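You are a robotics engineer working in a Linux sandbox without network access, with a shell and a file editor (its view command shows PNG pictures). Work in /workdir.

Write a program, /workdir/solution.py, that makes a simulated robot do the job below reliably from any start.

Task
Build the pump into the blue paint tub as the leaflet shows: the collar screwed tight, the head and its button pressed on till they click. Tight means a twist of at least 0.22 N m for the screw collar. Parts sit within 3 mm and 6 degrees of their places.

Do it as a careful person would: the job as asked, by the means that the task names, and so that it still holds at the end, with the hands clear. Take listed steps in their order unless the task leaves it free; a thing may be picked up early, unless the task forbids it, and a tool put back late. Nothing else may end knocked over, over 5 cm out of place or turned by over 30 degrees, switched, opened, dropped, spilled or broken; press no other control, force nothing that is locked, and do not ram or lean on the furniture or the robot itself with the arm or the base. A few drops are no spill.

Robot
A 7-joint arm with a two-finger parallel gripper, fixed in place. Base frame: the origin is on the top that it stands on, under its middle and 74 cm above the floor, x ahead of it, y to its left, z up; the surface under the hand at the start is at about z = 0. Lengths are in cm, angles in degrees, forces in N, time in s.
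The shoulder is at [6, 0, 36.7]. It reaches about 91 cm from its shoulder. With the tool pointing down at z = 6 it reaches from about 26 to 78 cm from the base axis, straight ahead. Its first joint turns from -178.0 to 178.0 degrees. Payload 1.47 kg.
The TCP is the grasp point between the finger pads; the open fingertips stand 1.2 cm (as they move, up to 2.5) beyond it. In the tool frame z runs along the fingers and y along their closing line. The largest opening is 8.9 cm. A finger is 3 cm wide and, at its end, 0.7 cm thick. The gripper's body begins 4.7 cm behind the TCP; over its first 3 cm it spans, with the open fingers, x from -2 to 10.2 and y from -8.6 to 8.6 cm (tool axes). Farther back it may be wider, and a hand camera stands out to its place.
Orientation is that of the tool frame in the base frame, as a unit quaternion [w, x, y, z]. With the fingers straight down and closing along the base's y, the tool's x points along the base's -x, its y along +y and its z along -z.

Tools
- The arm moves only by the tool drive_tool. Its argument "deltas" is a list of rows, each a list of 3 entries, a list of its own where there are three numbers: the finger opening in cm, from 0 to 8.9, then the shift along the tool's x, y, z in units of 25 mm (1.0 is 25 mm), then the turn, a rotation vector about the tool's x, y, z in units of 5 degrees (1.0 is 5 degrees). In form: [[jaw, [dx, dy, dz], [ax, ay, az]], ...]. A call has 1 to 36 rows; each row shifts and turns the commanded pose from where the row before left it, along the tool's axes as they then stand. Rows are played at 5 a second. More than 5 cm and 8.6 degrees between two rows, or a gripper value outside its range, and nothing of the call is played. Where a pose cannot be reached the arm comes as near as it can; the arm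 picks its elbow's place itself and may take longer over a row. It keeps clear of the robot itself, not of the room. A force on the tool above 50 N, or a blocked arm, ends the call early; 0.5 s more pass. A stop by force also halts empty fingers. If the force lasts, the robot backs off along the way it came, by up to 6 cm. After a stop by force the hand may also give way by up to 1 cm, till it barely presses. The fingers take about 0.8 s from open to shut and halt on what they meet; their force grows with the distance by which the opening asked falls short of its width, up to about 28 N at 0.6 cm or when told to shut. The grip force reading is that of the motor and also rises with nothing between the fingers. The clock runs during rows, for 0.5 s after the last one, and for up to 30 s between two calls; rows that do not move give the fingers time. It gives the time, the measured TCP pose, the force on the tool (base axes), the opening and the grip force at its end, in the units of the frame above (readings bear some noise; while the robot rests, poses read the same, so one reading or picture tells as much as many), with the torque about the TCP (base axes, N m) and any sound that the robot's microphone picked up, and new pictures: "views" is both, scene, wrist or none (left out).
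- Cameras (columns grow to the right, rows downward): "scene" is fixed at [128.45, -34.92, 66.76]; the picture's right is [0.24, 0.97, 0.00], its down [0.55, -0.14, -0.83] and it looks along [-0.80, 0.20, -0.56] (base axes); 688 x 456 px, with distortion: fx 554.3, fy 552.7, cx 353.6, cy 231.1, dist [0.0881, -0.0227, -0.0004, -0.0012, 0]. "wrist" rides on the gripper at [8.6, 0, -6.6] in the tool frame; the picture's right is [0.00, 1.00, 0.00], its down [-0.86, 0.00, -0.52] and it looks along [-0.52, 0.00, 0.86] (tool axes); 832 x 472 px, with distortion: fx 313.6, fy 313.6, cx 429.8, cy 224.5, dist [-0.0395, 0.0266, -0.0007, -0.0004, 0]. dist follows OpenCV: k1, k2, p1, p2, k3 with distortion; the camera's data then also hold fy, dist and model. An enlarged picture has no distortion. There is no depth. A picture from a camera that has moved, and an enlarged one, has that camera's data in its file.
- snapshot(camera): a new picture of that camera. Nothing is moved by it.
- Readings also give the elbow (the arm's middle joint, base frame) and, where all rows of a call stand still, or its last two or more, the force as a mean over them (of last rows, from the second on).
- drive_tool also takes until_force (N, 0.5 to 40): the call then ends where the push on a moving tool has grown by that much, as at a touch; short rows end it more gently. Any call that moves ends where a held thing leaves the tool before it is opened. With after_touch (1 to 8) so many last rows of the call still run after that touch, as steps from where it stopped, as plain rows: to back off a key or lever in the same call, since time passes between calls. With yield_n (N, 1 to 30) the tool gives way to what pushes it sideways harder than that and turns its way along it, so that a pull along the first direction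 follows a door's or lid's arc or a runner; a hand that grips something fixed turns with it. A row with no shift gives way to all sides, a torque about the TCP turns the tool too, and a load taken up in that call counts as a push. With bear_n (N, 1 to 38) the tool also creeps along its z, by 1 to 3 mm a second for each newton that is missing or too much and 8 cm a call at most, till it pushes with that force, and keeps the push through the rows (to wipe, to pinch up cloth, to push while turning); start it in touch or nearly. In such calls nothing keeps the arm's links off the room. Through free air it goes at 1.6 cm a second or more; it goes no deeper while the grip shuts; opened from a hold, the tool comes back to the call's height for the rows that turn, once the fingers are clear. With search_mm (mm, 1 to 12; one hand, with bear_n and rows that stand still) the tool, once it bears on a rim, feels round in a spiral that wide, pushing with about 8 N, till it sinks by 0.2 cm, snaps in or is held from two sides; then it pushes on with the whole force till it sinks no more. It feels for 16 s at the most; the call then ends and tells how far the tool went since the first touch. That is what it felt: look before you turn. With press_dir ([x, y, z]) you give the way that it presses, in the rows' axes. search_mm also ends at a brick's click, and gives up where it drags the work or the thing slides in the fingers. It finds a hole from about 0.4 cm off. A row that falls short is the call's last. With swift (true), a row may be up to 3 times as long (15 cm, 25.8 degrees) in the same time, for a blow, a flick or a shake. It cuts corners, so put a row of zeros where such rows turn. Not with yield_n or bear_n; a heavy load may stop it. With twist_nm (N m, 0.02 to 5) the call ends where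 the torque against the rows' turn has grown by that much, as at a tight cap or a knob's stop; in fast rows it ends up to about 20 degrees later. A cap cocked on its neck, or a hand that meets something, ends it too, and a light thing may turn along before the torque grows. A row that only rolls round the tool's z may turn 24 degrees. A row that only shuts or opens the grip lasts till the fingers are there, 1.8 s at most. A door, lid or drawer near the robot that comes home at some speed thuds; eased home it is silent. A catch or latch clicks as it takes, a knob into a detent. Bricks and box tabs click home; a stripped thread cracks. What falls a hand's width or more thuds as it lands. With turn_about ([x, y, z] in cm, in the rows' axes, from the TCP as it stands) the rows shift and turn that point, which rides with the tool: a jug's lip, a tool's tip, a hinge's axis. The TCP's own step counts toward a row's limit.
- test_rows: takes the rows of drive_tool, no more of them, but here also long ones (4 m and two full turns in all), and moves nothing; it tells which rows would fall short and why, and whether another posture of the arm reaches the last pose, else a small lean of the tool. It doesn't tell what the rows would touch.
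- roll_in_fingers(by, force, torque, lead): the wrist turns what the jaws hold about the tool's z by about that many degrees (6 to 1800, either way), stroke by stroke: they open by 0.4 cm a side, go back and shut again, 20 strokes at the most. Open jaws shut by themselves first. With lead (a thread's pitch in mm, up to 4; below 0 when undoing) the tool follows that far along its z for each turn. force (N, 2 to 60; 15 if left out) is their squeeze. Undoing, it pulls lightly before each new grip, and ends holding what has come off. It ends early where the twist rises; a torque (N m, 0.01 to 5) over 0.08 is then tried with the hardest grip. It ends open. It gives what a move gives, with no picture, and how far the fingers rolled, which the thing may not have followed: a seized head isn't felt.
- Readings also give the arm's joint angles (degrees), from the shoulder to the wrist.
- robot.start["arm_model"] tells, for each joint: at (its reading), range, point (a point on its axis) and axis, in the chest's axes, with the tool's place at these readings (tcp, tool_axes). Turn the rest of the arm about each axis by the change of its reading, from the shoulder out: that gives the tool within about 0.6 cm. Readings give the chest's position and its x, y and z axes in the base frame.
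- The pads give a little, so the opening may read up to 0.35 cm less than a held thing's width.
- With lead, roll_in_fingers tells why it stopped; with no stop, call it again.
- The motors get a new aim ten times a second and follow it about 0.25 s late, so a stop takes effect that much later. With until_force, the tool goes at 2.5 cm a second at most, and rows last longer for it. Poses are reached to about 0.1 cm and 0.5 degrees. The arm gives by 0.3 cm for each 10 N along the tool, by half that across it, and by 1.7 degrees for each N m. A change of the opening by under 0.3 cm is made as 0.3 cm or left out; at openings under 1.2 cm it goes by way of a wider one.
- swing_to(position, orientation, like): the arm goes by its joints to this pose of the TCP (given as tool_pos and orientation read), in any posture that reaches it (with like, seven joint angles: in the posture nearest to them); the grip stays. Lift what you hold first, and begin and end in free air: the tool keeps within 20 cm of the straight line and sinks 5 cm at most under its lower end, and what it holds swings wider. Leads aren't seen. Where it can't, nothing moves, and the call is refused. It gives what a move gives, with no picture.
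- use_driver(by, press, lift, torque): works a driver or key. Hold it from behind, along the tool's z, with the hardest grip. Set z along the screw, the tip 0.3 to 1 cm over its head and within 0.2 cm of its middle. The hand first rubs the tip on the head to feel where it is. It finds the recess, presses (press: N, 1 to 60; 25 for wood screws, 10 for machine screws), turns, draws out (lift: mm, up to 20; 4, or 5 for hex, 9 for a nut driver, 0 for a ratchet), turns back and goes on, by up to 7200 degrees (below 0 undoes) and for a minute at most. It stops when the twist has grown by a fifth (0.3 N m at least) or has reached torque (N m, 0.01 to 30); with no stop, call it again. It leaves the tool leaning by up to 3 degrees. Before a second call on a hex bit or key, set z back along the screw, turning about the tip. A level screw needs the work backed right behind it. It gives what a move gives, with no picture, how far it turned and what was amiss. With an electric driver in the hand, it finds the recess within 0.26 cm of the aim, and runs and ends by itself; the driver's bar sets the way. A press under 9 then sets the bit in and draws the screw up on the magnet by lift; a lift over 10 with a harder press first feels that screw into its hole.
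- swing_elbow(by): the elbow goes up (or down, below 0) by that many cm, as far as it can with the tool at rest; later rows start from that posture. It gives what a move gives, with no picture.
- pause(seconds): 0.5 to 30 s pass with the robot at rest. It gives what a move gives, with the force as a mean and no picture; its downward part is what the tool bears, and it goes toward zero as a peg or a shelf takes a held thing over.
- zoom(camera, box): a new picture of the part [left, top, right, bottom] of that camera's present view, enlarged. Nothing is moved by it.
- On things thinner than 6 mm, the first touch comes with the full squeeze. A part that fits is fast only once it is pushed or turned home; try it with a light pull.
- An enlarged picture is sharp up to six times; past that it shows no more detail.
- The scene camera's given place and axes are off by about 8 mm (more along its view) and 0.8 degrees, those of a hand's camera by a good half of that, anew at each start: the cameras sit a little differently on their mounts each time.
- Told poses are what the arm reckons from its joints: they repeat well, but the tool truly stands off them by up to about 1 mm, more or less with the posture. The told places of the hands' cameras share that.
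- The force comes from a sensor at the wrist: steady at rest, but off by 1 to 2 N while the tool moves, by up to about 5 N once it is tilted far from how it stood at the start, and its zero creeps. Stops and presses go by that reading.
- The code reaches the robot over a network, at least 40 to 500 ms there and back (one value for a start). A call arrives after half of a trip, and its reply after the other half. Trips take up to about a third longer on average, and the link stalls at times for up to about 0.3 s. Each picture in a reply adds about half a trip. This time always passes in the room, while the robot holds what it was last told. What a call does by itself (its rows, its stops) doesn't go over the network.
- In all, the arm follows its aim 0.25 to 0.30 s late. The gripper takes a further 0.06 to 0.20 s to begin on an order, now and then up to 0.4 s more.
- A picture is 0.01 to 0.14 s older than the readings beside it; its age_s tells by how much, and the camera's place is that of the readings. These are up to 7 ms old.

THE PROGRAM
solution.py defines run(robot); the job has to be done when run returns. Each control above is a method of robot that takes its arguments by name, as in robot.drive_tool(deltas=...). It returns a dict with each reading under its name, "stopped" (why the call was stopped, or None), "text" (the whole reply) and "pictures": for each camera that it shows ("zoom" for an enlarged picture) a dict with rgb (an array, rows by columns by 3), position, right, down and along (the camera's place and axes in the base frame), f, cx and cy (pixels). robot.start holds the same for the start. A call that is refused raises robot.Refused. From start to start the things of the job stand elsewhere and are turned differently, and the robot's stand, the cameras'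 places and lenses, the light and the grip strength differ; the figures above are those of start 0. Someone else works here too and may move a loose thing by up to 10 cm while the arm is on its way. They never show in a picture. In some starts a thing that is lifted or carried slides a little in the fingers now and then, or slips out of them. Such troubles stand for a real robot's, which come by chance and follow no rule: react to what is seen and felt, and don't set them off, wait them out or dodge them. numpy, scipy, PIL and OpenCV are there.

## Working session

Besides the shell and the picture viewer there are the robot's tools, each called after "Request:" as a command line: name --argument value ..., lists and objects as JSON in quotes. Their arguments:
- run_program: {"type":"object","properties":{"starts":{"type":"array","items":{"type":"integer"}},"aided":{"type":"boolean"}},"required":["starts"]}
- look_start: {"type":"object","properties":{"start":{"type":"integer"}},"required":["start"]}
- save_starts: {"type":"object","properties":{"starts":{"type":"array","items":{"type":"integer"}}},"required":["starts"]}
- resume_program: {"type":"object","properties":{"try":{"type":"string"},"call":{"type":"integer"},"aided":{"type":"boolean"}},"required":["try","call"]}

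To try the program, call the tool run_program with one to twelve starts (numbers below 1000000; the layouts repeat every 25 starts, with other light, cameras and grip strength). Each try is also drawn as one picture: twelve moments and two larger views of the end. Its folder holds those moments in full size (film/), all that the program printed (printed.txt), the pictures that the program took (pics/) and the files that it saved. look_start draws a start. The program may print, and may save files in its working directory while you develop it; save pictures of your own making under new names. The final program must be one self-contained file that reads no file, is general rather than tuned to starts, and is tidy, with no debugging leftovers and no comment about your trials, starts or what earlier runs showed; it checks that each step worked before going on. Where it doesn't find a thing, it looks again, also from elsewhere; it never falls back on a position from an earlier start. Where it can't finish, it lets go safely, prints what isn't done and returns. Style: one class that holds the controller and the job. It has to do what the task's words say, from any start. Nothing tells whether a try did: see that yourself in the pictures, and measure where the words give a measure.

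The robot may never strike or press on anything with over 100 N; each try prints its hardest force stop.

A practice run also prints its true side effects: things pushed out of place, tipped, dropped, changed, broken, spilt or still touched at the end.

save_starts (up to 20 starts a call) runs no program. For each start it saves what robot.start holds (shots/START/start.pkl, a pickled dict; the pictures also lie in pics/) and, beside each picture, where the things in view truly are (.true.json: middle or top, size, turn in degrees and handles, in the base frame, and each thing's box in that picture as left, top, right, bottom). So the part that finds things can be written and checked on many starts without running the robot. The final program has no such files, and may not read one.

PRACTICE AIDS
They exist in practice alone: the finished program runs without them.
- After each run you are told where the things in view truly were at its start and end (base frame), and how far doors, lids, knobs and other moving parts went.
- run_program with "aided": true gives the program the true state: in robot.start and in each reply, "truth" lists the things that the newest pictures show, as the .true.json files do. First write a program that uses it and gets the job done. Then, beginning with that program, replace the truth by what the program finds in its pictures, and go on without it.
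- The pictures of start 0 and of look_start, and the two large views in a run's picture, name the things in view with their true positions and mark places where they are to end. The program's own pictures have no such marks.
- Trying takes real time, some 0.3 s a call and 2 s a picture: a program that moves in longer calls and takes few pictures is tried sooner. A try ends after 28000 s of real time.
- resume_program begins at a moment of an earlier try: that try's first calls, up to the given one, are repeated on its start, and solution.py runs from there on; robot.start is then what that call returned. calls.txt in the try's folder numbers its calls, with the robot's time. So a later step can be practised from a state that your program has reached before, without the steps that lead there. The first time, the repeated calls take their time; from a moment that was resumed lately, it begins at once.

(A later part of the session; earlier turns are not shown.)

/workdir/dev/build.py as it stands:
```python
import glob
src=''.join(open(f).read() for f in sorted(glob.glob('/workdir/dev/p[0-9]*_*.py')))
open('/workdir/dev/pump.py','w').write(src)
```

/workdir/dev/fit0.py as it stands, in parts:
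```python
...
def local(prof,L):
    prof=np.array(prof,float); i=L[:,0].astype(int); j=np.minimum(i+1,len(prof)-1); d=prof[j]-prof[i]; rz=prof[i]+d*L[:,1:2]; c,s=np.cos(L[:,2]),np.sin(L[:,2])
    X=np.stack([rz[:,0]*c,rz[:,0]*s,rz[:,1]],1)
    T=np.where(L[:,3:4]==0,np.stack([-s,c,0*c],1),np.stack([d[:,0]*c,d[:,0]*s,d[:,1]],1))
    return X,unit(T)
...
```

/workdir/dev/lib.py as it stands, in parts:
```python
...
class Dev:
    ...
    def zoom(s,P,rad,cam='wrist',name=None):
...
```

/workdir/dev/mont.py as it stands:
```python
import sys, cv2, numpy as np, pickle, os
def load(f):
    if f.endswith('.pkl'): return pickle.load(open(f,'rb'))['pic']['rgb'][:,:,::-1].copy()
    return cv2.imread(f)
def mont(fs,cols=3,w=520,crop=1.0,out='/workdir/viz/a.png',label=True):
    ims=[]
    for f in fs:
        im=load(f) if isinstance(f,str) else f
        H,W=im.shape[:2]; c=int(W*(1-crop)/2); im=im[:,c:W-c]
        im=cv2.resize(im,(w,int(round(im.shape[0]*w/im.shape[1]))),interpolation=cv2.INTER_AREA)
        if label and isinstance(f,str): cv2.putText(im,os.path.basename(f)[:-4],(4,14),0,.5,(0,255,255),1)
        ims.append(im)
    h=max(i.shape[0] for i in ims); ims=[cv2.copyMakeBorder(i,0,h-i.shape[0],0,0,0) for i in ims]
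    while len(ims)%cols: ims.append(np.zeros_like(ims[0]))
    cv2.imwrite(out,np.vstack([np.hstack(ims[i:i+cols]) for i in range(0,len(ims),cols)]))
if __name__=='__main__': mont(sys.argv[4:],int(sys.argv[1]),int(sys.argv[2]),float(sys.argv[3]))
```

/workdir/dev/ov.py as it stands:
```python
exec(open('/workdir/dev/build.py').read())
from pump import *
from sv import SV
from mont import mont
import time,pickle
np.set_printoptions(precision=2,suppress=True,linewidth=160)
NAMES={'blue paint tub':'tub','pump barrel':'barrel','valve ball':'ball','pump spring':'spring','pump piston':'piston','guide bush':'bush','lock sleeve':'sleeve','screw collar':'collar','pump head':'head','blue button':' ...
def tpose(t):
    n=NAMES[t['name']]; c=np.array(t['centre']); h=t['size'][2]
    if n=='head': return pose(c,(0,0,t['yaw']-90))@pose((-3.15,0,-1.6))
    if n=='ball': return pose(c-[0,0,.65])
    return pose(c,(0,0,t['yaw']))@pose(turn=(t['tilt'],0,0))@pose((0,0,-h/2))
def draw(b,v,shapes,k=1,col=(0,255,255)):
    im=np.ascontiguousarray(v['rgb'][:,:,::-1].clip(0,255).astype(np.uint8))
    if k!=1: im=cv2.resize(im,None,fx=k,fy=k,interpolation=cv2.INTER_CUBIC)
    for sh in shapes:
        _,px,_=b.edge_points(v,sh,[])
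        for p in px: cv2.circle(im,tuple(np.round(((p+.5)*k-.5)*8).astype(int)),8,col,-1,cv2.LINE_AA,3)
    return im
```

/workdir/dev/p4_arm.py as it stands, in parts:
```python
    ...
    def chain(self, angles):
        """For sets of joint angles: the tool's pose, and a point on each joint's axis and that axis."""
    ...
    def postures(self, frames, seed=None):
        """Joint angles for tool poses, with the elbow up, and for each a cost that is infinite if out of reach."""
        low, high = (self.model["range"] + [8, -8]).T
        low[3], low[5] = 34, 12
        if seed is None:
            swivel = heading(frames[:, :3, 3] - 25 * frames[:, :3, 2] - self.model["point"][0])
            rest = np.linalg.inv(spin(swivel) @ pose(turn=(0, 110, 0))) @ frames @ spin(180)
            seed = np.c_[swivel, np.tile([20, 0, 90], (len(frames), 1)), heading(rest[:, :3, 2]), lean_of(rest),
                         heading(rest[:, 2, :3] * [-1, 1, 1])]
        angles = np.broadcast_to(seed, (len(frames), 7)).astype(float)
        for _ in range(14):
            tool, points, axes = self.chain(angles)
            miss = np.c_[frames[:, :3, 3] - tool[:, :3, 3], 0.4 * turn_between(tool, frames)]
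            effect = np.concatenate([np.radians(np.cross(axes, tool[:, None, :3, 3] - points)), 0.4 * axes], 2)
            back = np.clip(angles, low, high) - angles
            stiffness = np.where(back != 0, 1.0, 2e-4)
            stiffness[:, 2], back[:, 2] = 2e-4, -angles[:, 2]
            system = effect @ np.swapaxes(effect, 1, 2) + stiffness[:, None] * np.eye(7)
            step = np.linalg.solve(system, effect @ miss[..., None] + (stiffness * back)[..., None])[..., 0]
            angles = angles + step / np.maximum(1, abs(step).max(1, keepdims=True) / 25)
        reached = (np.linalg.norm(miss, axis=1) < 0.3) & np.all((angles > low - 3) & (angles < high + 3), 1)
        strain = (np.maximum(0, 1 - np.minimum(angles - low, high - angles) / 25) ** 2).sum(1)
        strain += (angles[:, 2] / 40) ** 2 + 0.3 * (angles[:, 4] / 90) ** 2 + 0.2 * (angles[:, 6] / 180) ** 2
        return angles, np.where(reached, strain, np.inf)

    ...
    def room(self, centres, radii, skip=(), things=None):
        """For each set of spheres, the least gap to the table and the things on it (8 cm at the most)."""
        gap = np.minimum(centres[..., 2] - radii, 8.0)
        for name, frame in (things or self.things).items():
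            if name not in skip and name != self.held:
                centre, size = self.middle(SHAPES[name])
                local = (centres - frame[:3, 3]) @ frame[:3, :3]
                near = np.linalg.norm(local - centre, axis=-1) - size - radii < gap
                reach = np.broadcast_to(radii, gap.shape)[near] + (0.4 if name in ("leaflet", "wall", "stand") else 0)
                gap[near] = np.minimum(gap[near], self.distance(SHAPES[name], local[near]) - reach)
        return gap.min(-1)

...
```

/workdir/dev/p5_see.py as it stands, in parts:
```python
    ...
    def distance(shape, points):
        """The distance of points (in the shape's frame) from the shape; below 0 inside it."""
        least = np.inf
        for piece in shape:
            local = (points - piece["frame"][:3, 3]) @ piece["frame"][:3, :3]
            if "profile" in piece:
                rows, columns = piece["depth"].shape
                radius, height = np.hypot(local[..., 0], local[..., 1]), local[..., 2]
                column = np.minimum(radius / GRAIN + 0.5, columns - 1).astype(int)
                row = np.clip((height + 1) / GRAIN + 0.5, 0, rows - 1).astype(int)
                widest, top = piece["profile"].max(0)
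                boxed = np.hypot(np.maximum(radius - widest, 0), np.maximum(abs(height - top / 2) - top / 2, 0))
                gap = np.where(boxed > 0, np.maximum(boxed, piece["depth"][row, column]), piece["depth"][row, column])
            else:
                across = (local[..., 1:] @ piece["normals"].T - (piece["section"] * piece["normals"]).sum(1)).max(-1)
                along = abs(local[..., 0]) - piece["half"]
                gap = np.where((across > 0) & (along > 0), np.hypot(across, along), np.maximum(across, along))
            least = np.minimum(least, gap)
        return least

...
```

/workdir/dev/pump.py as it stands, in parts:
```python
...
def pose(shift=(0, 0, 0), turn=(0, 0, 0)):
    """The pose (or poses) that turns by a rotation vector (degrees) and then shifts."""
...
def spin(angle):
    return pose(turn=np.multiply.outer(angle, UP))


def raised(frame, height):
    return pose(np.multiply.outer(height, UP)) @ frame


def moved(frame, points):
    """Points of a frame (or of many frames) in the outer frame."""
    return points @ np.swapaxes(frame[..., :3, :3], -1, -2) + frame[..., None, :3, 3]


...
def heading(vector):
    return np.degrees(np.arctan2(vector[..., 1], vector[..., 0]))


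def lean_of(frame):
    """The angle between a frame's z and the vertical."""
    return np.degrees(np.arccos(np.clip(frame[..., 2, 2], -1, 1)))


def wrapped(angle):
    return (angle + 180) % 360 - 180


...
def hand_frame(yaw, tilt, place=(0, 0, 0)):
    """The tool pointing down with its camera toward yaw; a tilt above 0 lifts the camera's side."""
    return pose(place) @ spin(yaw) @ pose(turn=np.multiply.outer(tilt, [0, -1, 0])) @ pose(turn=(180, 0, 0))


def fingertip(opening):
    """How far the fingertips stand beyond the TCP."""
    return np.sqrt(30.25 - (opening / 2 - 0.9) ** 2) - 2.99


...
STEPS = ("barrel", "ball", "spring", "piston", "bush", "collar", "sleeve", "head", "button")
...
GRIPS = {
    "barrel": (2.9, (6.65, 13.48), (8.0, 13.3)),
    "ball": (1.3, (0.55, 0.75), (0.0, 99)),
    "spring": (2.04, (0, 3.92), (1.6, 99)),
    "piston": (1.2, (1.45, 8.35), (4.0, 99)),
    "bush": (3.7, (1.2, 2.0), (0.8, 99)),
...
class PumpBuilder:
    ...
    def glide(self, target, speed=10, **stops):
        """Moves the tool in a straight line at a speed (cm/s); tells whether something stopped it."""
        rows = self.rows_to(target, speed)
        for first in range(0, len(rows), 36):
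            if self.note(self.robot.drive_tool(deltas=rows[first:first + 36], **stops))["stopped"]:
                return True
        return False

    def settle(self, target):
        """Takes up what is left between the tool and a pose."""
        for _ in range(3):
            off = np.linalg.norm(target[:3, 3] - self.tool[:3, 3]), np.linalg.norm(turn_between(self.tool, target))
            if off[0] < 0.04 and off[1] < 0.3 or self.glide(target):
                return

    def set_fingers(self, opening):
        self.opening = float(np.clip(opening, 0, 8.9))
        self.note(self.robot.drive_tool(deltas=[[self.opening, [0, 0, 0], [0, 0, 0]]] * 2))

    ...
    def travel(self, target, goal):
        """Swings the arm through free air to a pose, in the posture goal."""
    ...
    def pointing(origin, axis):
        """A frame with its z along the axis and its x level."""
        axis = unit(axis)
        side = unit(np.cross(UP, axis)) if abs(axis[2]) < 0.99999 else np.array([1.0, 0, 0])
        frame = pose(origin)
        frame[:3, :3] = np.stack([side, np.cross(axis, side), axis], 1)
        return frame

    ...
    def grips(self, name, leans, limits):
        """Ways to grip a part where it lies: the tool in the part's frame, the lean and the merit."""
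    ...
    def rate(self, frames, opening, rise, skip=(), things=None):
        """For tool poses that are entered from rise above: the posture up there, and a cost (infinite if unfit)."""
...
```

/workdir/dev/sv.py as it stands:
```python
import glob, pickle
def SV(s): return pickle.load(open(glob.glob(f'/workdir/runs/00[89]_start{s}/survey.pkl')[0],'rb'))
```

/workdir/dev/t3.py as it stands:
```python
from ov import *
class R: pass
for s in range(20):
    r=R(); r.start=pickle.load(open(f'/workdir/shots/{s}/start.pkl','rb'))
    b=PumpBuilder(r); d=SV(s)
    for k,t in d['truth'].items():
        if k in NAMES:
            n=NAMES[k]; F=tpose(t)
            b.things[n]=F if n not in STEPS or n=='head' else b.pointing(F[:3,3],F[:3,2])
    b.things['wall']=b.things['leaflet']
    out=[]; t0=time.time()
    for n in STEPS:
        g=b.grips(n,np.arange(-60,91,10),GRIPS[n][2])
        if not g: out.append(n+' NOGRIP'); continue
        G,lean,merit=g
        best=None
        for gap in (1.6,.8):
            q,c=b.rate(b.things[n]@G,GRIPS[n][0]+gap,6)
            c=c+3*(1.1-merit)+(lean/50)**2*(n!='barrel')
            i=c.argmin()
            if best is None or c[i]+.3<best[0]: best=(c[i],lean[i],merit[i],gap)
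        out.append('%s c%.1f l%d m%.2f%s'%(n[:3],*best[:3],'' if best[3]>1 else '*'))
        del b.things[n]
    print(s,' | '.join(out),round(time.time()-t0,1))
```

```bash
cd /workdir/dev; python - <<'E'
s=open('p5_see.py').read()
a=s.index('                rows, columns = piece["depth"].shape'); b=s.index('            else:\n                across')
s=s[:a]+'''                cell = np.stack([local[..., 2] + 1, np.hypot(local[..., 0], local[..., 1])], -1) / GRAIN
                nearest = np.clip(cell + 0.5, 0, np.array(piece["depth"].shape) - 1).astype(int)
                beyond = np.maximum(np.linalg.norm(cell - nearest, axis=-1) - 1, 0)
                gap = piece["depth"][nearest[..., 0], nearest[..., 1]] + 0.9 * GRAIN * beyond
'''+s[b:]
open('p5_see.py','w').write(s)
s=open('p4_arm.py').read()
a=s.index('        low[3], low[5] = 34, 12'); b=s.index('            tool, points, axes = self.chain(angles)')
s=s[:a]+'''        low[3] = 34
        if seed is None:
            swivel = heading(frames[:, :3, 3] - 25 * frames[:, :3, 2] - self.model["point"][0])
            roll = wrapped(swivel - heading(frames[:, :3, 1]) - 90)
            seed = np.c_[swivel, np.tile([20, 0, 100, 0, 60], (len(frames), 1)), roll]
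        angles = np.broadcast_to(seed, (len(frames), 7)).astype(float)
        for _ in range(16):
'''+s[b:]
s=s.replace('''            angles = angles + step / np.maximum(1, abs(step).max(1, keepdims=True) / 25)
''','''            angles = angles + step / np.maximum(1, abs(step).max(1, keepdims=True) / 25)
''')
s=s.replace('''        gap = np.minimum(centres[..., 2] - radii, 8.0)
''','''        gap = np.minimum(centres[..., 2] - radii, 8.0)
        gap[(gap > 0.1) & (gap < 1.5)] = 1.5
''')
open('p4_arm.py','w').write(s)
E
sed -i 's/for gap in (1.6,.8):/for gap in (2.2,1.5,.8):/' t3.py; python t3.py
```

```text
0 bar c0.3 l60 m1.17 | bal c2.2 l20 m0.51 | spr c4.9 l90 m0.92 | pis c0.5 l0 m1.02 | bus c0.9 l0 m0.87 | col c1.1 l0 m0.83 | sle c1.3 l0 m0.78 | hea c0.8 l-20 m0.99 | but c2.3 l20 m0.47 3.6
1 bar cinf l-60 m1.17 | bal c1.7 l0 m0.79 | spr c2.8 l50 m0.83 | pis c0.6 l-10 m1.02 | bus c0.9 l0 m0.87 | col c1.1 l0 m0.83 | sle c1.2 l0 m0.78 | hea c0.6 l10 m1.00 | but c1.6 l0 m0.70 3.7
2 bar cinf l-60 m1.17 | bal c1.5 l0 m0.79 | spr c0.9 l0 m0.88 | pis c0.5 l0 m1.02 | bus c0.9 l0 m0.87 | col c2.0 l-40 m0.77 | sle c1.2 l0 m0.78 | hea c0.6 l10 m1.00 | but c1.5 l0 m0.70 3.5
3 bar cinf l-60 m1.17 | bal c1.2 l0 m0.79 | spr c1.8 l30 m0.80 | pis c0.6 l-10 m1.02 | bus c0.9 l0 m0.87 | col c1.1 l0 m0.83 | sle c1.6 l-10 m0.71 | hea c0.6 l10 m1.00 | but c1.5 l0 m0.70 3.8
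4 bar c0.6 l80 m1.15* | bal c1.5 l0 m0.79 | spr c0.9 l0 m0.88 | pis c0.6 l-20 m1.02 | bus c1.2 l-10 m0.83 | col c1.1 l0 m0.83 | sle c1.7 l20 m0.68 | hea c0.5 l0 m1.01 | but c1.5 l0 m0.70 3.7
5 bar c0.0 l60 m1.17 | bal c1.6 l0 m0.79 | spr c0.9 l0 m0.88 | pis c0.5 l10 m1.02 | bus c1.5 l-10 m0.83 | col c1.1 l0 m0.83 | sle c1.9 l-30 m0.69 | hea c0.5 l0 m1.01 | but c1.5 l0 m0.70 3.7
6 bar c0.1 l60 m1.17 | bal c1.4 l0 m0.79 | spr c0.9 l0 m0.88 | pis c0.5 l0 m1.02 | bus c0.9 l0 m0.87 | col c2.1 l-40 m0.77 | sle c1.2 l0 m0.78 | hea c0.9 l30 m1.00 | but c1.6 l0 m0.70 3.7
7 bar cinf l-60 m1.17 | bal c1.2 l0 m0.79 | spr c1.1 l-10 m0.82 | pis c0.5 l0 m1.02 | bus c0.9 l0 m0.87 | col c1.1 l0 m0.83 | sle c1.5 l10 m0.71 | hea c0.5 l0 m1.01 | but c2.1 l0 m0.70 3.9
8 bar c0.4 l70 m1.17 | bal c2.5 l-30 m0.49 | spr c0.9 l0 m0.88 | pis c0.5 l-10 m1.02 | bus c1.5 l20 m0.75 | col c1.1 l0 m0.83 | sle c1.5 l-10 m0.71 | hea c0.6 l10 m1.00 | but c1.5 l0 m0.70 3.8
9 bar cinf l-60 m1.17 | bal c1.2 l0 m0.79 | spr c0.9 l0 m0.88 | pis c0.5 l0 m1.02 | bus c1.5 l20 m0.75 | col c1.4 l-10 m0.77 | sle c2.1 l40 m0.71 | hea c0.6 l0 m1.01 | but c1.5 l0 m0.70 3.5
10 bar c0.8 l60 m1.16 | bal c2.3 l-10 m0.65 | spr c1.1 l10 m0.82 | pis c0.5 l0 m1.02 | bus c1.1 l10 m0.83 | col c1.1 l0 m0.83 | sle c1.2 l0 m0.78 | hea c0.5 l0 m1.01 | but c3.3 l-30 m0.48 3.5
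11 bar cinf l-60 m1.17 | bal c1.3 l0 m0.79 | spr c0.9 l0 m0.88 | pis c0.6 l-10 m1.02 | bus c1.6 l30 m0.76 | col c1.1 l0 m0.83 | sle c1.2 l0 m0.78 | hea c0.6 l10 m1.00 | but c1.5 l0 m0.70 3.8
12 bar c0.2 l60 m1.17 | bal c2.6 l-20 m0.51 | spr c0.9 l0 m0.88 | pis c0.5 l0 m1.02 | bus c1.6 l30 m0.76 | col c1.1 l0 m0.83 | sle c2.0 l30 m0.69 | hea c0.5 l0 m1.01 | but c2.6 l-40 m0.53 3.7
13 bar cinf l-60 m1.17 | bal c1.2 l0 m0.79 | spr c0.9 l0 m0.88 | pis c0.7 l-10 m1.02 | bus c0.9 l0 m0.87 | col c1.2 l0 m0.83 | sle c1.2 l0 m0.78 | hea c0.5 l0 m1.01 | but c3.4 l-30 m0.48 3.7
14 bar c0.1 l80 m1.17 | bal c1.2 l0 m0.79 | spr c0.9 l0 m0.88 | pis c0.5 l0 m1.02 | bus c0.9 l0 m0.87 | col c1.2 l0 m0.83 | sle c1.2 l0 m0.78 | hea c0.5 l0 m1.01 | but c1.5 l0 m0.70 3.6
15 bar c1.4 l60 m1.15 | bal c2.2 l0 m0.79 | spr c1.0 l0 m0.88 | pis c0.8 l-30 m1.03 | bus c1.1 l-10 m0.83 | col c1.1 l0 m0.83 | sle c1.3 l0 m0.78 | hea c0.5 l0 m1.01 | but c1.8 l0 m0.70 4.2
16 bar c0.2 l70 m1.16 | bal c1.4 l0 m0.79 | spr c0.9 l0 m0.88 | pis c0.6 l-20 m1.02 | bus c1.1 l10 m0.83 | col c1.1 l0 m0.83 | sle c1.3 l0 m0.78 | hea c0.5 l0 m1.01 | but c2.1 l-10 m0.58 4.0
17 bar cinf l-60 m1.17 | bal c1.2 l0 m0.79 | spr c0.9 l0 m0.88 | pis c0.6 l-10 m1.02 | bus c0.9 l0 m0.87 | col c1.1 l0 m0.83 | sle c1.2 l0 m0.78 | hea c0.6 l10 m1.00 | but c1.5 l0 m0.70 4.0
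18 bar cinf l-60 m1.17 | bal c1.6 l0 m0.79 | spr c0.9 l0 m0.88 | pis c0.5 l0 m1.02 | bus c1.0 l0 m0.87 | col c1.1 l0 m0.83 | sle c1.7 l20 m0.68 | hea c0.6 l10 m1.00 | but c2.0 l-10 m0.58 3.7
19 bar c0.4 l90 m1.17 | bal c1.4 l0 m0.79 | spr cinf l-60 m0.84 | pis c0.5 l0 m1.02 | bus c1.1 l10 m0.83 | col c2.5 l-30 m0.74 | sle c1.2 l0 m0.78 | hea c0.5 l0 m1.01 | but c2.1 l-10 m0.58 3.7
```

```bash
cd /workdir/dev; cat > aid.py <<'E'
import sys; sys.path.insert(0,'/workdir/dev')
from ov import *
class Aid(PumpBuilder):
    def __init__(s,robot):
        s.truth={}; super().__init__(robot); s.scene=robot.start['pictures'].get('scene')
    def note(s,r):
        s.tr(r); return super().note(r)
    def tr(s,r):
        for t in r.get('truth',[]) or []:
            if t['name'] in NAMES: s.truth[NAMES[t['name']]]=t
        return r
    def true(s,n):
        F=tpose(s.truth[n]); return F if n not in STEPS or n=='head' else s.pointing(F[:3,3],F[:3,2])
    def say(s,tag=''):
        l=s.reading; print(tag,'t',l['time_s'],'p',l['tool_pos'],'F',l['force'],'T',l['torque'],'w',l['gripper_width'],l['finger_force'],'stop',l['stopped'],
            [x for x in l['text'].split('\n') if not x.startswith(('time_s','tool_pos','orient','force','torque','gripper_w','finger_f','joint','elbow','chest','truth'))][:4])
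    def box(s,cam,P,rad):
        if cam=='wrist':
            A=np.array([[0,1,0],[-.856,0,-.517],[-.517,0,.856]])@s.tool[:3,:3].T; c=moved(s.tool,np.array([8.6,0,-6.6]))[0]; f,cx,cy,W,H=313.6,429.8,224.5,832,472
        else:
            d=s.scene; c=d['position']; A=np.array([d['right'],d['down'],d['along']]); f,cx,cy,W,H=d['f'],d['cx'],d['cy'],688,456
        v=A@(np.array(P)-c); u=f*v[:2]/v[2]+[cx,cy]; h=max(f*rad/v[2],H/12); w=h*W/H
        return [int(max(0,u[0]-w)),int(max(0,u[1]-h)),int(min(W,u[0]+w)),int(min(H,u[1]+h))]
    def shot(s,cam,P,rad,name):
        pic=s.tr(s.robot.zoom(camera=cam,box=s.box(cam,P,rad)))['pictures']['zoom']
        pickle.dump(dict(pic=pic,tool=s.tool,truth=s.truth,opening=s.reading['gripper_width']),open(name+'.pkl','wb')); return pic
    def tell(s,*ns):
        for n in ns: t=s.truth[n]; print('   ',n,t['centre'],t['yaw'],t['tilt'],t['foot_top_z'])
E
cat > e1.py <<'E'
import sys; sys.path.insert(0,'/workdir/dev')
from aid import *
# seat, rim under the fingers, top of stack before
LV={'barrel':(1.52,15,15),'ball':(8,15.45,15.45),'spring':(8.25,15.45,15.45),'piston':(11.5,15.45,15.45),'bush':(14.25,15.45,20.8),
    'collar':(13.3,13.3,20.8),'sleeve':(16.4,16.55,20.8),'head':(19,19.15,20.8),'button':(21.9,22.75,22.9)}
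def run(robot):
    b=Aid(robot)
    for n in b.truth: b.things[n]=b.true(n)
    b.things['wall']=b.things['leaflet']
    tub=b.things['tub'][:3,3]*[1,1,0]; built=['tub']
    for n in STEPS:
        w=GRIPS[n][0]
        G,lean,merit=b.grips(n,np.arange(-60,91,10),GRIPS[n][2])
        q,c=b.rate(b.things[n]@G,w+1.6,6); c=c+3*(1.1-merit)+(lean/50)**2*(n!='barrel')
        i=c.argmin(); g=G[i]; F=b.things[n]@g
        b.set_fingers(w+1.6); b.travel(raised(F,6),q[i]); b.say(n+' above')
        b.shot('wrist',b.things[n][:3,3],4,n+'_0')
        b.glide(raised(F,1)); b.settle(raised(F,1)); b.glide(F,until_force=5); b.say('down')
        b.set_fingers(0); b.say('shut'); b.held=n; b.hold=np.linalg.inv(b.tool)@b.things[n]
        b.glide(raised(b.tool,6)); b.say('up')
        seat,rim,top=LV[n]
        low=moved(g,np.array([[1.5,0,fingertip(w)],[-1.5,0,fingertip(w)]]))[:,2].min()
        z=max(seat,rim+.25-low)
        yaws=np.arange(0,360,15.) if n!='head' else np.array([b.truth['tub']['yaw']-90.])
        P=pose(tub+[0,0,z])@spin(yaws)@np.linalg.inv(b.hold)
        q,c=b.rate(P,w+1,top+1.5-z,skip=built); i=c.argmin(); print('lean',lean_of(P[i]).round(),'low',low.round(2),'z',z,'cost',c[i],q[i].round())
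        H=raised(P[i],top+1.5-z); b.travel(H,q[i]); b.settle(H)
        b.shot('wrist',tub+[0,0,top+1],4,n+'_1'); b.shot('scene',tub+[0,0,17],5,n+'_2'); b.tell(n,'piston')
        if n in('bush','collar','sleeve','head'):
            t=b.truth['piston']; tip=np.array(t['centre'])+4.26*tpose(t)[:3,2]; off=(tip-tub)*[1,1,0]; print('rod off',off)
            b.glide(pose(off)@raised(H,-1)); b.settle(pose(off)@raised(H,-1)); b.glide(pose(off)@raised(H,-2),until_force=3); b.say('on rod')
        b.glide(P[i],until_force=3); b.say('in'); print('   part z',(b.tool@b.hold)[2,3].round(2))
        b.shot('scene',tub+[0,0,17],5,n+'_3'); b.tell(n)
        b.set_fingers(w+1.4); b.say('open'); b.held=None; b.things[n]=b.tool@b.hold; built.append(n)
        b.glide(raised(b.tool,max(3,top+2-z))); b.note(robot.pause(seconds=1)); b.say('off')
        b.shot('scene',tub+[0,0,17],5,n+'_4'); b.shot('wrist',tub+[0,0,16],4,n+'_5'); b.tell(*built)
        if n in('barrel','ball','spring'): b.things[n]=pose(tub+[0,0,seat])
        if n=='collar': break
E
cp e1.py ../solution.py
```

```text
(no output)
```

Request:
run_program --starts '[14]' --aided true

```text
start 14: the program ran to its end; ended at 178 s after 164 calls; force stops 0; side effects: none; picture: runs/010_start14/film.png
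truly, at the start (base frame, cm): blue paint tub middle [37.8, 16.4, 7.5], turned 61.0 degrees; pump barrel middle [55.0, 25.1, 1.5], turned -149.0 degrees; valve ball middle [30.3, 30.3, 0.7], turned 177.0 degrees; pump spring middle [73.3, 17.5, 2.0], turned 169.0 degrees; pump piston middle [50.4, 11.3, 4.3], turned 90.0 degrees; guide bush middle [44.7, 32.9, 1.0], turned 26.0 degrees; lock sleeve middle [43.3, 2.7, 1.3], turned -13.0 degrees; screw collar middle [13.1, 31.8, 1.5], turned -58.0 degrees; pump head middle [69.6, 26.7, 5.6], turned 85.0 degrees; blue button middle [38.8, 30.6, 0.9], turned 18.0 degrees; leaflet middle [43.0, 47.7, 13.3], turned 0.0 degrees; well rack middle [23.0, 21.0, 2.4], turned 0.0 degrees
truly, at the end (base frame, cm): blue paint tub middle [37.8, 16.4, 7.5], turned 61.0 degrees; pump piston middle [37.8, 16.4, 16.8], turned 105.0 degrees; guide bush middle [37.8, 16.4, 15.2], turned 13.0 degrees; lock sleeve middle [43.3, 2.7, 1.3], turned -13.0 degrees; screw collar middle [37.8, 16.4, 16.1], turned -103.0 degrees; pump head middle [69.6, 26.7, 5.6], turned 85.0 degrees; blue button middle [38.8, 30.6, 0.9], turned 18.0 degrees; well rack middle [23.0, 21.0, 2.4], turned 0.0 degrees; leaflet middle [43.0, 47.7, 13.3], turned 0.0 degrees; peg rack middle [65.8, 19.0, 2.7], turned -5.0 degrees
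 [0.02, 0.02, 0.0] w 3.59 28.0 stop None []
   part z 14.81
    bush [37.9, 16.4, 15.8] 11.0 0 [14.8, 16.8]
open t 142.3 p [37.47, 16.23, 18.13] F [0.1, 0.0, -0.2] T [0.01, 0.02, 0.0] w 5.11 0.0 stop None ['mean force: [0.02, -0.08, -0.17]']
off t 145.4 p [37.42, 16.19, 26.14] F [0.2, 0.0, -0.1] T [0.01, 0.03, -0.01] w 5.11 0.1 stop None ['mean force: [0.18, 0.02, -0.09]']
    tub [37.8, 16.4, 7.5] 61.0 0 [0.0, 15.0]
    barrel [37.8, 16.4, 8.5] -3.0 0 [1.5, 15.4]
    ball [37.8, 16.4, 7.3] -82.0 129 [6.2, 8.4]
    spring [37.9, 16.5, 10.5] -174.0 0 [8.5, 12.5]
    piston [37.8, 16.4, 16.8] 105.0 0 [12.5, 21.0]
    bush [37.8, 16.4, 15.2] 13.0 0 [14.2, 16.2]
collar above t 150.4 p [13.13, 31.79, 9.06] F [0.4, 0.4, -0.2] T [-0.06, 0.05, -0.01] w 6.99 0.0 stop None []
down t 155.4 p [13.09, 31.79, 2.94] F [0.0, -0.3, -0.1] T [0.06, -0.01, -0.01] w 6.99 0.0 stop None []
shut t 157.5 p [13.11, 31.8, 2.99] F [0.3, -0.1, -0.2] T [0.02, 0.03, -0.01] w 5.4 27.9 stop None ['mean force: [0.23, -0.21, -0.14]']
up t 158.7 p [13.07, 31.76, 9.01] F [0.3, 0.1, -0.5] T [-0.01, 0.04, -0.01] w 5.4 27.2 stop None []
lean 180.0 low 0.8 z 13.3 cost 0.18928812362819122 [ 27. -16.  -0. 146.   0.  49.  -3.]
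    collar [37.8, 16.5, 23.8] -103.0 0 [22.3, 25.3]
    piston [37.8, 16.4, 16.8] 105.0 0 [12.5, 21.0]
rod off [0. 0. 0.]
on rod t 169.0 p [37.81, 16.41, 23.31] F [0.2, 0.2, -0.6] T [-0.02, 0.03, 0.0] w 5.4 27.6 stop None []
in t 172.3 p [37.78, 16.39, 17.57] F [0.0, -0.2, 0.5] T [-0.01, 0.03, -0.02] w 5.4 27.5 stop stopped in row 4: the force on the tool changed by as much as was asked; the commanded pose now lies on the row's line, as far along as the tool got ["stopped in row 4: the force on the tool changed by as much as was asked; the commanded pose now lies on the row's line, as far along as the tool got"]
   part z 14.58
    collar [37.8, 16.4, 16.1] -103.0 0 [14.6, 17.6]
open t 173.9 p [37.78, 16.39, 17.56] F [0.2, 0.1, 0.0] T [0.0, 0.04, -0.01] w 6.81 0.2 stop None ['mean force: [0.25, 0.03, 0.02]']
off t 177.2 p [37.78, 16.4, 27.07] F [0.1, 0.0, -0.3] T [0.01, 0.01, -0.01] w 6.81 0.0 stop None ['mean force: [0.07, -0.09, -0.25]']
    tub [37.8, 16.4, 7.5] 61.0 0 [0.0, 15.0]
    barrel [37.8, 16.4, 8.5] -3.0 0 [1.5, 15.4]
    ball [37.8, 16.4, 7.3] -82.0 129 [6.2, 8.4]
    spring [37.9, 16.5, 10.5] -174.0 0 [8.5, 12.5]
    piston [37.8, 16.4, 16.8] 105.0 0 [12.5, 21.0]
    bush [37.8, 16.4, 15.2] 13.0 0 [14.2, 16.2]
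    collar [37.8, 16.4, 16.1] -103.0 0 [14.6, 17.6]
```

```bash
cd /workdir/runs/010_start14; cut -c1-200 printed.txt | head -75; python ../../dev/mont.py 5 380 0.7 barrel_1.pkl barrel_3.pkl barrel_5.pkl ball_1.pkl ball_5.pkl spring_1.pkl spring_3.pkl spring_5.pkl piston_1.pkl piston_4.pkl piston_5.pkl bush_1.pkl bush_5.pkl collar_1.pkl collar_4.pkl
```

```text
barrel above t 3.5 p [52.71, 29.04, 8.76] F [0.0, -0.5, -0.5] T [0.06, 0.0, 0.0] w 4.51 0.1 stop None []
down t 8.6 p [52.65, 28.97, 2.79] F [0.1, -0.1, 0.0] T [0.01, 0.02, -0.01] w 4.51 0.0 stop None []
shut t 10.1 p [52.64, 28.97, 2.79] F [0.0, 0.0, 0.3] T [0.02, 0.04, 0.0] w 2.89 28.5 stop None ['mean force: [0.04, -0.02, 0.13]']
up t 11.5 p [52.69, 28.98, 8.76] F [0.3, -0.1, 0.1] T [0.05, 0.07, 0.0] w 2.89 28.3 stop None []
lean 100.0 low 9.7 z 5.5508598071852635 cost 0.933169909446231 [ 55.  33.  -0. 104. -39. 115. 154.]
    barrel [37.8, 16.3, 23.5] 0.0 0 [16.5, 30.4]
    piston [50.4, 11.3, 4.3] 90.0 0 [0.0, 8.5]
in t 27.2 p [37.84, 17.29, 17.04] F [0.9, -1.0, -0.1] T [0.02, 0.14, -0.22] w 2.89 27.9 stop None []
   part z 5.46
    barrel [37.8, 16.4, 12.4] 0.0 0 [5.4, 19.4]
open t 28.8 p [37.85, 17.31, 17.15] F [0.8, -1.3, 0.1] T [0.01, 0.15, -0.21] w 4.25 0.0 stop None ['mean force: [0.75, -1.22, 0.11]']
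off t 32.3 p [37.92, 17.28, 28.55] F [1.3, -1.0, 0.4] T [0.06, 0.15, -0.28] w 4.25 0.0 stop None ['mean force: [1.29, -1.02, 0.38]']
    tub [37.8, 16.4, 7.5] 61.0 0 [0.0, 15.0]
    barrel [37.8, 16.5, 8.5] -3.0 0 [1.5, 15.4]
ball above t 40.3 p [29.36, 30.07, 8.66] F [0.4, 0.1, 0.2] T [0.0, 0.06, 0.0] w 2.85 0.1 stop None []
down t 45.4 p [29.37, 29.95, 2.69] F [0.3, -0.2, -0.2] T [0.03, 0.04, 0.0] w 2.85 0.0 stop None []
shut t 46.8 p [29.37, 29.94, 2.67] F [0.5, -0.2, -0.1] T [0.04, 0.08, 0.0] w 1.29 28.0 stop None ['mean force: [0.4, -0.18, -0.13]']
up t 48.1 p [29.35, 29.95, 8.71] F [0.5, 0.0, -0.3] T [0.01, 0.08, -0.01] w 1.29 27.6 stop None []
lean 180.0 low 0.1 z 15.599999999999998 cost 0.19998995108040843 [ 27. -10.   0. 152.   0.  38. -19.]
    ball [37.8, 16.4, 17.5] -153.0 3 [16.8, 18.2]
    piston [50.4, 11.3, 4.3] 90.0 0 [0.0, 8.5]
in t 56.3 p [37.26, 15.61, 18.25] F [0.2, -0.1, -0.1] T [0.02, 0.03, -0.01] w 1.29 28.0 stop None []
   part z 15.63
    ball [37.9, 16.3, 16.3] -153.0 4 [15.6, 17.0]
open t 57.9 p [37.24, 15.6, 18.24] F [0.4, -0.2, 0.0] T [0.04, 0.06, -0.01] w 2.74 0.1 stop None ['mean force: [0.35, -0.12, -0.04]']
off t 60.6 p [37.24, 15.6, 21.22] F [0.4, -0.3, 0.0] T [0.04, 0.07, -0.01] w 2.74 0.1 stop None ['mean force: [0.5, -0.27, 0.03]']
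    tub [37.8, 16.4, 7.5] 61.0 0 [0.0, 15.0]
    barrel [37.8, 16.5, 8.5] -3.0 0 [1.5, 15.4]
    ball [37.8, 16.5, 7.3] -83.0 129 [6.2, 8.4]
spring above t 66.1 p [73.34, 17.47, 10.03] F [0.1, 0.1, -0.8] T [-0.02, 0.03, 0.0] w 3.59 0.0 stop None []
down t 71.3 p [73.34, 17.46, 4.18] F [0.2, -0.2, -0.3] T [0.03, 0.02, -0.01] w 3.59 0.0 stop None []
shut t 72.8 p [73.34, 17.46, 4.18] F [0.2, -0.2, -0.1] T [0.01, 0.02, -0.01] w 2.07 27.8 stop None ['mean force: [0.12, -0.2, -0.12]']
up t 74.2 p [73.37, 17.48, 10.2] F [0.4, -0.2, 0.2] T [0.05, 0.07, -0.01] w 2.07 27.7 stop None []
lean 180.0 low 1.6 z 14.099999999999996 cost 0.18101222007207082 [ 27. -11.   0. 149.  -0.  41.  -3.]
    spring [37.8, 16.4, 19.0] -176.0 0 [17.0, 21.0]
    piston [50.4, 11.3, 4.3] 90.0 0 [0.0, 8.5]
in t 82.5 p [37.81, 16.35, 18.2] F [0.4, 0.0, -0.1] T [0.0, 0.07, 0.0] w 2.07 27.6 stop None []
   part z 14.02
    spring [37.8, 16.3, 16.0] -176.0 0 [14.0, 18.0]
open t 83.9 p [37.8, 16.34, 18.28] F [0.4, 0.0, 0.0] T [0.01, 0.07, 0.0] w 3.48 0.0 stop None ['mean force: [0.39, -0.01, -0.05]']
off t 86.6 p [37.88, 16.34, 21.54] F [0.2, -0.2, -0.5] T [0.04, 0.03, 0.0] w 3.48 0.1 stop None ['mean force: [0.23, -0.11, -0.4]']
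    tub [37.8, 16.4, 7.5] 61.0 0 [0.0, 15.0]
    barrel [37.8, 16.5, 8.5] -3.0 0 [1.5, 15.4]
    ball [37.8, 16.5, 7.3] -82.0 129 [6.2, 8.4]
    spring [37.9, 16.6, 10.5] -174.0 0 [8.5, 12.5]
piston above t 92.3 p [50.36, 11.24, 12.61] F [0.2, 0.0, 0.1] T [0.0, 0.04, -0.01] w 2.81 0.1 stop None []
down t 97.4 p [50.34, 11.28, 6.5] F [0.2, 0.2, -0.1] T [-0.01, 0.03, 0.0] w 2.81 0.1 stop None []
shut t 98.9 p [50.34, 11.3, 6.5] F [0.3, 0.1, 0.0] T [0.0, 0.03, 0.0] w 1.18 28.0 stop None ['mean force: [0.26, 0.13, -0.02]']
up t 100.2 p [50.34, 11.28, 12.57] F [0.3, -0.1, -0.5] T [0.02, 0.04, 0.0] w 1.18 28.1 stop None []
lean 180.0 low 4.0 z 11.7 cost 0.18142464380694645 [ 27. -14.  -0. 148.   0.  46.  -3.]
    piston [37.8, 16.4, 21.2] 105.0 0 [16.9, 25.4]
    piston [37.8, 16.4, 21.2] 105.0 0 [16.9, 25.4]
in t 109.7 p [37.76, 16.42, 19.0] F [0.1, -0.2, 0.5] T [0.03, 0.02, 0.0] w 1.18 28.2 stop stopped in row 3: the force on the tool changed by as much as was asked; the commanded pose now lies on the ro
   part z 12.55
    piston [37.8, 16.4, 16.8] 105.0 0 [12.5, 21.0]
open t 111.3 p [37.75, 16.42, 18.99] F [0.2, -0.3, -0.3] T [0.04, 0.02, 0.01] w 2.55 0.0 stop None ['mean force: [0.2, -0.19, -0.22]']
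off t 114.2 p [37.7, 16.41, 24.75] F [0.2, -0.3, -0.4] T [0.05, 0.03, 0.0] w 2.55 0.1 stop None ['mean force: [0.12, -0.31, -0.36]']
    tub [37.8, 16.4, 7.5] 61.0 0 [0.0, 15.0]
    barrel [37.8, 16.4, 8.5] -3.0 0 [1.5, 15.4]
    ball [37.8, 16.4, 7.3] -82.0 129 [6.2, 8.4]
    spring [37.8, 16.5, 10.5] -174.0 0 [8.5, 12.5]
    piston [37.7, 16.4, 16.8] 105.0 0 [12.5, 21.0]
bush above t 119.4 p [44.32, 32.57, 9.24] F [-0.3, 0.1, -0.4] T [-0.01, -0.05, 0.0] w 5.29 0.0 stop None []
down t 124.4 p [44.37, 32.61, 3.32] F [-0.1, 0.3, -0.3] T [-0.04, -0.01, 0.0] w 5.29 0.0 stop None []
shut t 125.9 p [44.37, 32.6, 3.33] F [-0.1, 0.3, -0.1] T [-0.06, -0.02, 0.0] w 3.59 28.0 stop None ['mean force: [-0.07, 0.3, -0.18]']
up t 127.2 p [44.4, 32.52, 9.28] F [0.5, -0.4, -0.4] T [0.08, 0.08, -0.01] w 3.59 27.4 stop None []
lean 180.0 low 0.85 z 14.85 cost 0.190175217608983 [ 27. -17.   0. 147.  -0.  50.  -3.]
    bush [37.8, 16.4, 23.3] 11.0 0 [22.3, 24.3]
    piston [37.7, 16.4, 16.8] 105.0 0 [12.5, 21.0]
rod off [-0.1  0.   0. ]
on rod t 137.7 p [37.26, 16.18, 23.66] F [0.5, 0.0, -0.2] T [0.01, 0.08, 0.0] w 3.59 28.3 stop None []
in t 140.7 p [37.47, 16.23, 18.14] F [0.1, -0.1, -0.2] T [0.02, 0.02, 0.0] w 3.59 28.0 stop None []
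   part z 14.81
    bush [37.9, 16.4, 15.8] 11.0 0 [14.8, 16.8]
open t 142.3 p [37.47, 16.23, 18.13] F [0.1, 0.0, -0.2] T [0.01, 0.02, 0.0] w 5.11 0.0 stop None ['mean force: [0.02, -0.08, -0.17]']
```

View /workdir/viz/a.png

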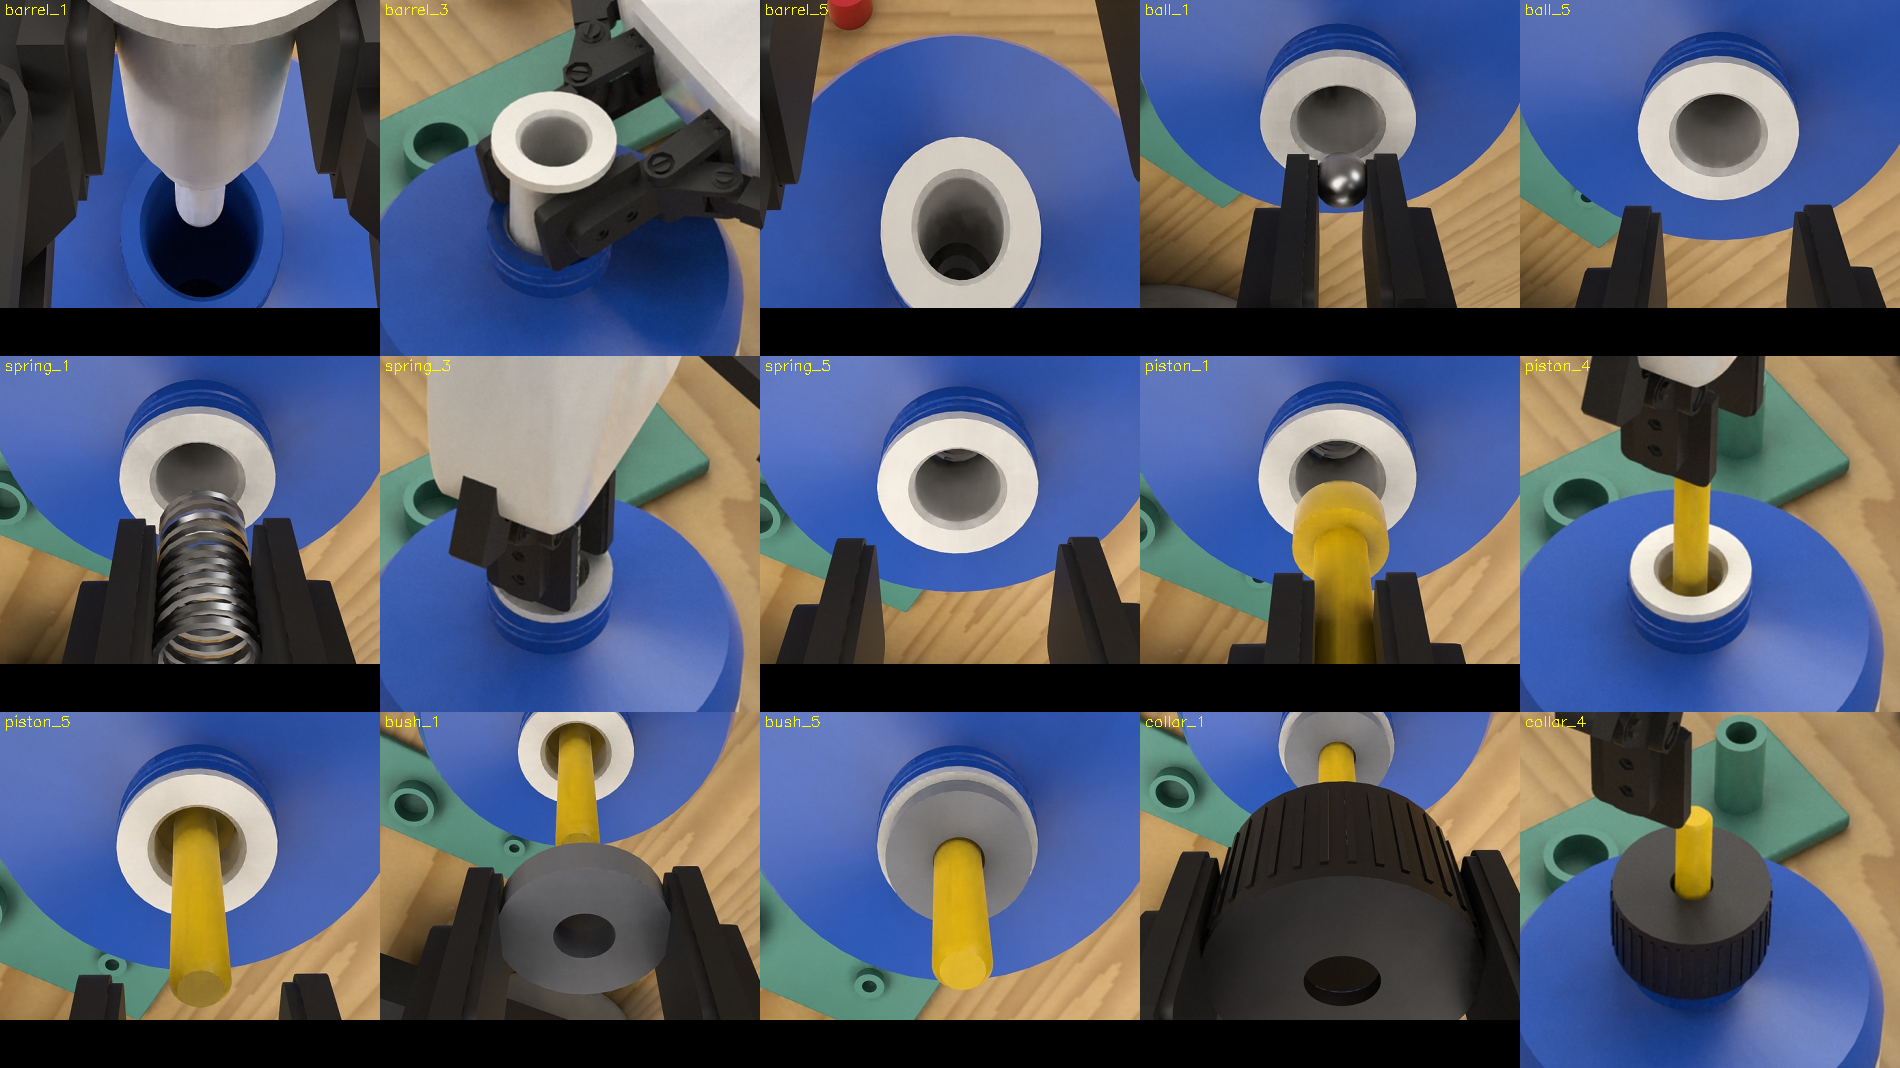

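```bash
cd /workdir/dev; tail -5 ../runs/010_start14/calls.txt; cat > e2.py <<'E'
import sys; sys.path.insert(0,'/workdir/dev')
from aid import *
def run(robot):
    st=pickle.load(open('/workdir/shots/14/start.pkl','rb'))
    print(robot.start.keys())
    r=robot.pause(seconds=.5)
    robot.start={**st,**r,'pictures':st['pictures']}
    b=Aid(robot); b.tr(robot.snapshot(camera='scene'))
    tub=np.array([37.8,16.4,0]); b.set_fingers(6.8)
    F=hand_frame(30,0,tub+[0,0,15.7+2.2]); b.glide(raised(F,3)); b.settle(raised(F,3)); b.glide(F,until_force=4); b.say('down')
    for k in range(8):
        r=b.note(robot.roll_in_fingers(by=180,force=15,torque=.35,lead=4)); b.say('roll'); print(r['joint angles'],r['orientation'])
        b.shot('scene',tub+[0,0,17],5,'roll%d'%k); b.tell('collar','tub','piston')
E
cp e2.py ../solution.py
```

```text
160 173.9 s drive_tool
161 175.6 s drive_tool
162 177.2 s pause
163 177.3 s zoom
164 177.4 s zoom
```

Request:
resume_program --try "010_start14" --call 164 --aided true

```text
start 14: the program ran to its end; ended at 313 s after 24 calls; force stops 0; side effects: none; picture: runs/011_start14/film.png
truly, at the start (base frame, cm): blue paint tub middle [37.8, 16.4, 7.5], turned 61.0 degrees; pump barrel middle [55.0, 25.1, 1.5], turned -149.0 degrees; valve ball middle [30.3, 30.3, 0.7], turned 177.0 degrees; pump spring middle [73.3, 17.5, 2.0], turned 169.0 degrees; pump piston middle [50.4, 11.3, 4.3], turned 90.0 degrees; guide bush middle [44.7, 32.9, 1.0], turned 26.0 degrees; lock sleeve middle [43.3, 2.7, 1.3], turned -13.0 degrees; screw collar middle [13.1, 31.8, 1.5], turned -58.0 degrees; pump head middle [69.6, 26.7, 5.6], turned 85.0 degrees; blue button middle [38.8, 30.6, 0.9], turned 18.0 degrees;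 leaflet middle [43.0, 47.7, 13.3], turned 0.0 degrees; well rack middle [23.0, 21.0, 2.4], turned 0.0 degrees
truly, at the end (base frame, cm): blue paint tub middle [37.8, 16.5, 7.5], turned 45.0 degrees; pump piston middle [37.8, 16.5, 16.8], turned 89.0 degrees; guide bush middle [37.9, 16.5, 15.2], turned -3.0 degrees; lock sleeve middle [43.3, 2.7, 1.3], turned -13.0 degrees; screw collar middle [37.8, 16.5, 15.1], turned 57.0 degrees; pump head middle [69.6, 26.7, 5.6], turned 85.0 degrees; blue button middle [38.8, 30.6, 0.9], turned 18.0 degrees; well rack middle [23.0, 21.0, 2.4], turned 0.0 degrees; leaflet middle [43.0, 47.7, 13.3], turned 0.0 degrees; peg rack middle [65.8, 19.0, 2.7], turned -5.0 degrees
.7, 7.7, 151.2, 3.8, 33.7, -6.9] [-0.013, 0.965, 0.263, -0.004]
    collar [37.8, 16.4, 15.5] 78.0 0 [14.0, 17.0]
    tub [37.8, 16.4, 7.5] 61.0 0 [0.0, 15.0]
    piston [37.8, 16.4, 16.8] 105.0 0 [12.5, 21.0]
roll t 256.9 p [37.81, 16.33, 17.16] F [0.0, 0.0, -0.3] T [0.0, 0.0, -0.01] w 6.73 0.1 stop None ['mean force: [-0.09, -0.04, -0.34]', 'fingers rolled: 180.0', 'strokes: 3']
[18.4, -4.3, 8.1, 151.0, 5.1, 33.7, -8.3] [-0.019, 0.965, 0.263, -0.007]
    collar [37.8, 16.4, 15.3] -102.0 0 [13.8, 16.8]
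    tub [37.8, 16.4, 7.5] 61.0 0 [0.0, 15.0]
    piston [37.8, 16.4, 16.8] 105.0 0 [12.5, 21.0]
roll t 275.7 p [37.78, 16.35, 17.02] F [0.1, 0.2, 0.2] T [-0.04, 0.02, 0.0] w 6.81 0.0 stop None ['mean force: [0.3, 0.0, 0.06]', 'fingers rolled: 180.0', 'strokes: 3']
[17.0, -4.1, 9.5, 151.1, 5.7, 33.5, -8.5] [-0.021, 0.965, 0.26, -0.007]
    collar [37.8, 16.4, 15.1] 78.0 0 [13.6, 16.6]
    tub [37.8, 16.4, 7.5] 61.0 0 [0.0, 15.0]
    piston [37.8, 16.4, 16.8] 105.0 0 [12.5, 21.0]
roll t 288.2 p [37.77, 16.43, 17.05] F [0.1, 0.3, 0.1] T [-0.03, 0.01, -0.01] w 6.77 0.0 stop the twist at the wrist rose to the torque asked for ['mean force: [-0.07, 0.4, 0.03]', 'fingers rolled: 9.0', 'strokes: 2', 'stopped: the twist at the wrist rose to the torque asked for']
[16.1, -4.2, 10.7, 151.3, 4.7, 33.1, 10.1] [-0.014, 0.994, 0.111, -0.007]
    collar [37.8, 16.5, 15.1] 65.0 0 [13.6, 16.6]
    tub [37.8, 16.5, 7.5] 54.0 0 [0.0, 15.0]
    piston [37.9, 16.5, 16.8] 98.0 0 [12.5, 21.0]
roll t 300.3 p [37.77, 16.48, 17.09] F [0.6, -0.2, -0.3] T [0.03, 0.08, -0.01] w 6.77 0.1 stop the twist at the wrist rose to the torque asked for ['mean force: [0.46, 0.06, -0.3]', 'fingers rolled: 1.0', 'strokes: 2', 'stopped: the twist at the wrist rose to the torque asked for']
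[15.8, -4.1, 11.4, 151.0, 3.5, 33.5, 16.2] [-0.007, 0.997, 0.071, -0.007]
    collar [37.9, 16.5, 15.1] 62.0 0 [13.6, 16.6]
    tub [37.9, 16.5, 7.5] 51.0 0 [0.0, 15.0]
    piston [37.9, 16.6, 16.8] 95.0 0 [12.5, 21.0]
roll t 312.7 p [37.71, 16.47, 17.07] F [-0.1, 0.4, -0.2] T [-0.05, -0.02, -0.01] w 6.7 0.1 stop the twist at the wrist rose to the torque asked for ['mean force: [-0.27, 0.37, -0.11]', 'fingers rolled: 1.0', 'strokes: 2', 'stopped: the twist at the wrist rose to the torque asked for']
[15.6, -4.2, 11.8, 151.2, 3.0, 33.3, 20.4] [-0.005, 0.999, 0.039, -0.005]
    collar [37.8, 16.5, 15.1] 57.0 0 [13.6, 16.6]
    tub [37.8, 16.5, 7.5] 45.0 0 [0.0, 15.0]
    piston [37.8, 16.5, 16.8] 89.0 0 [12.5, 21.0]
```

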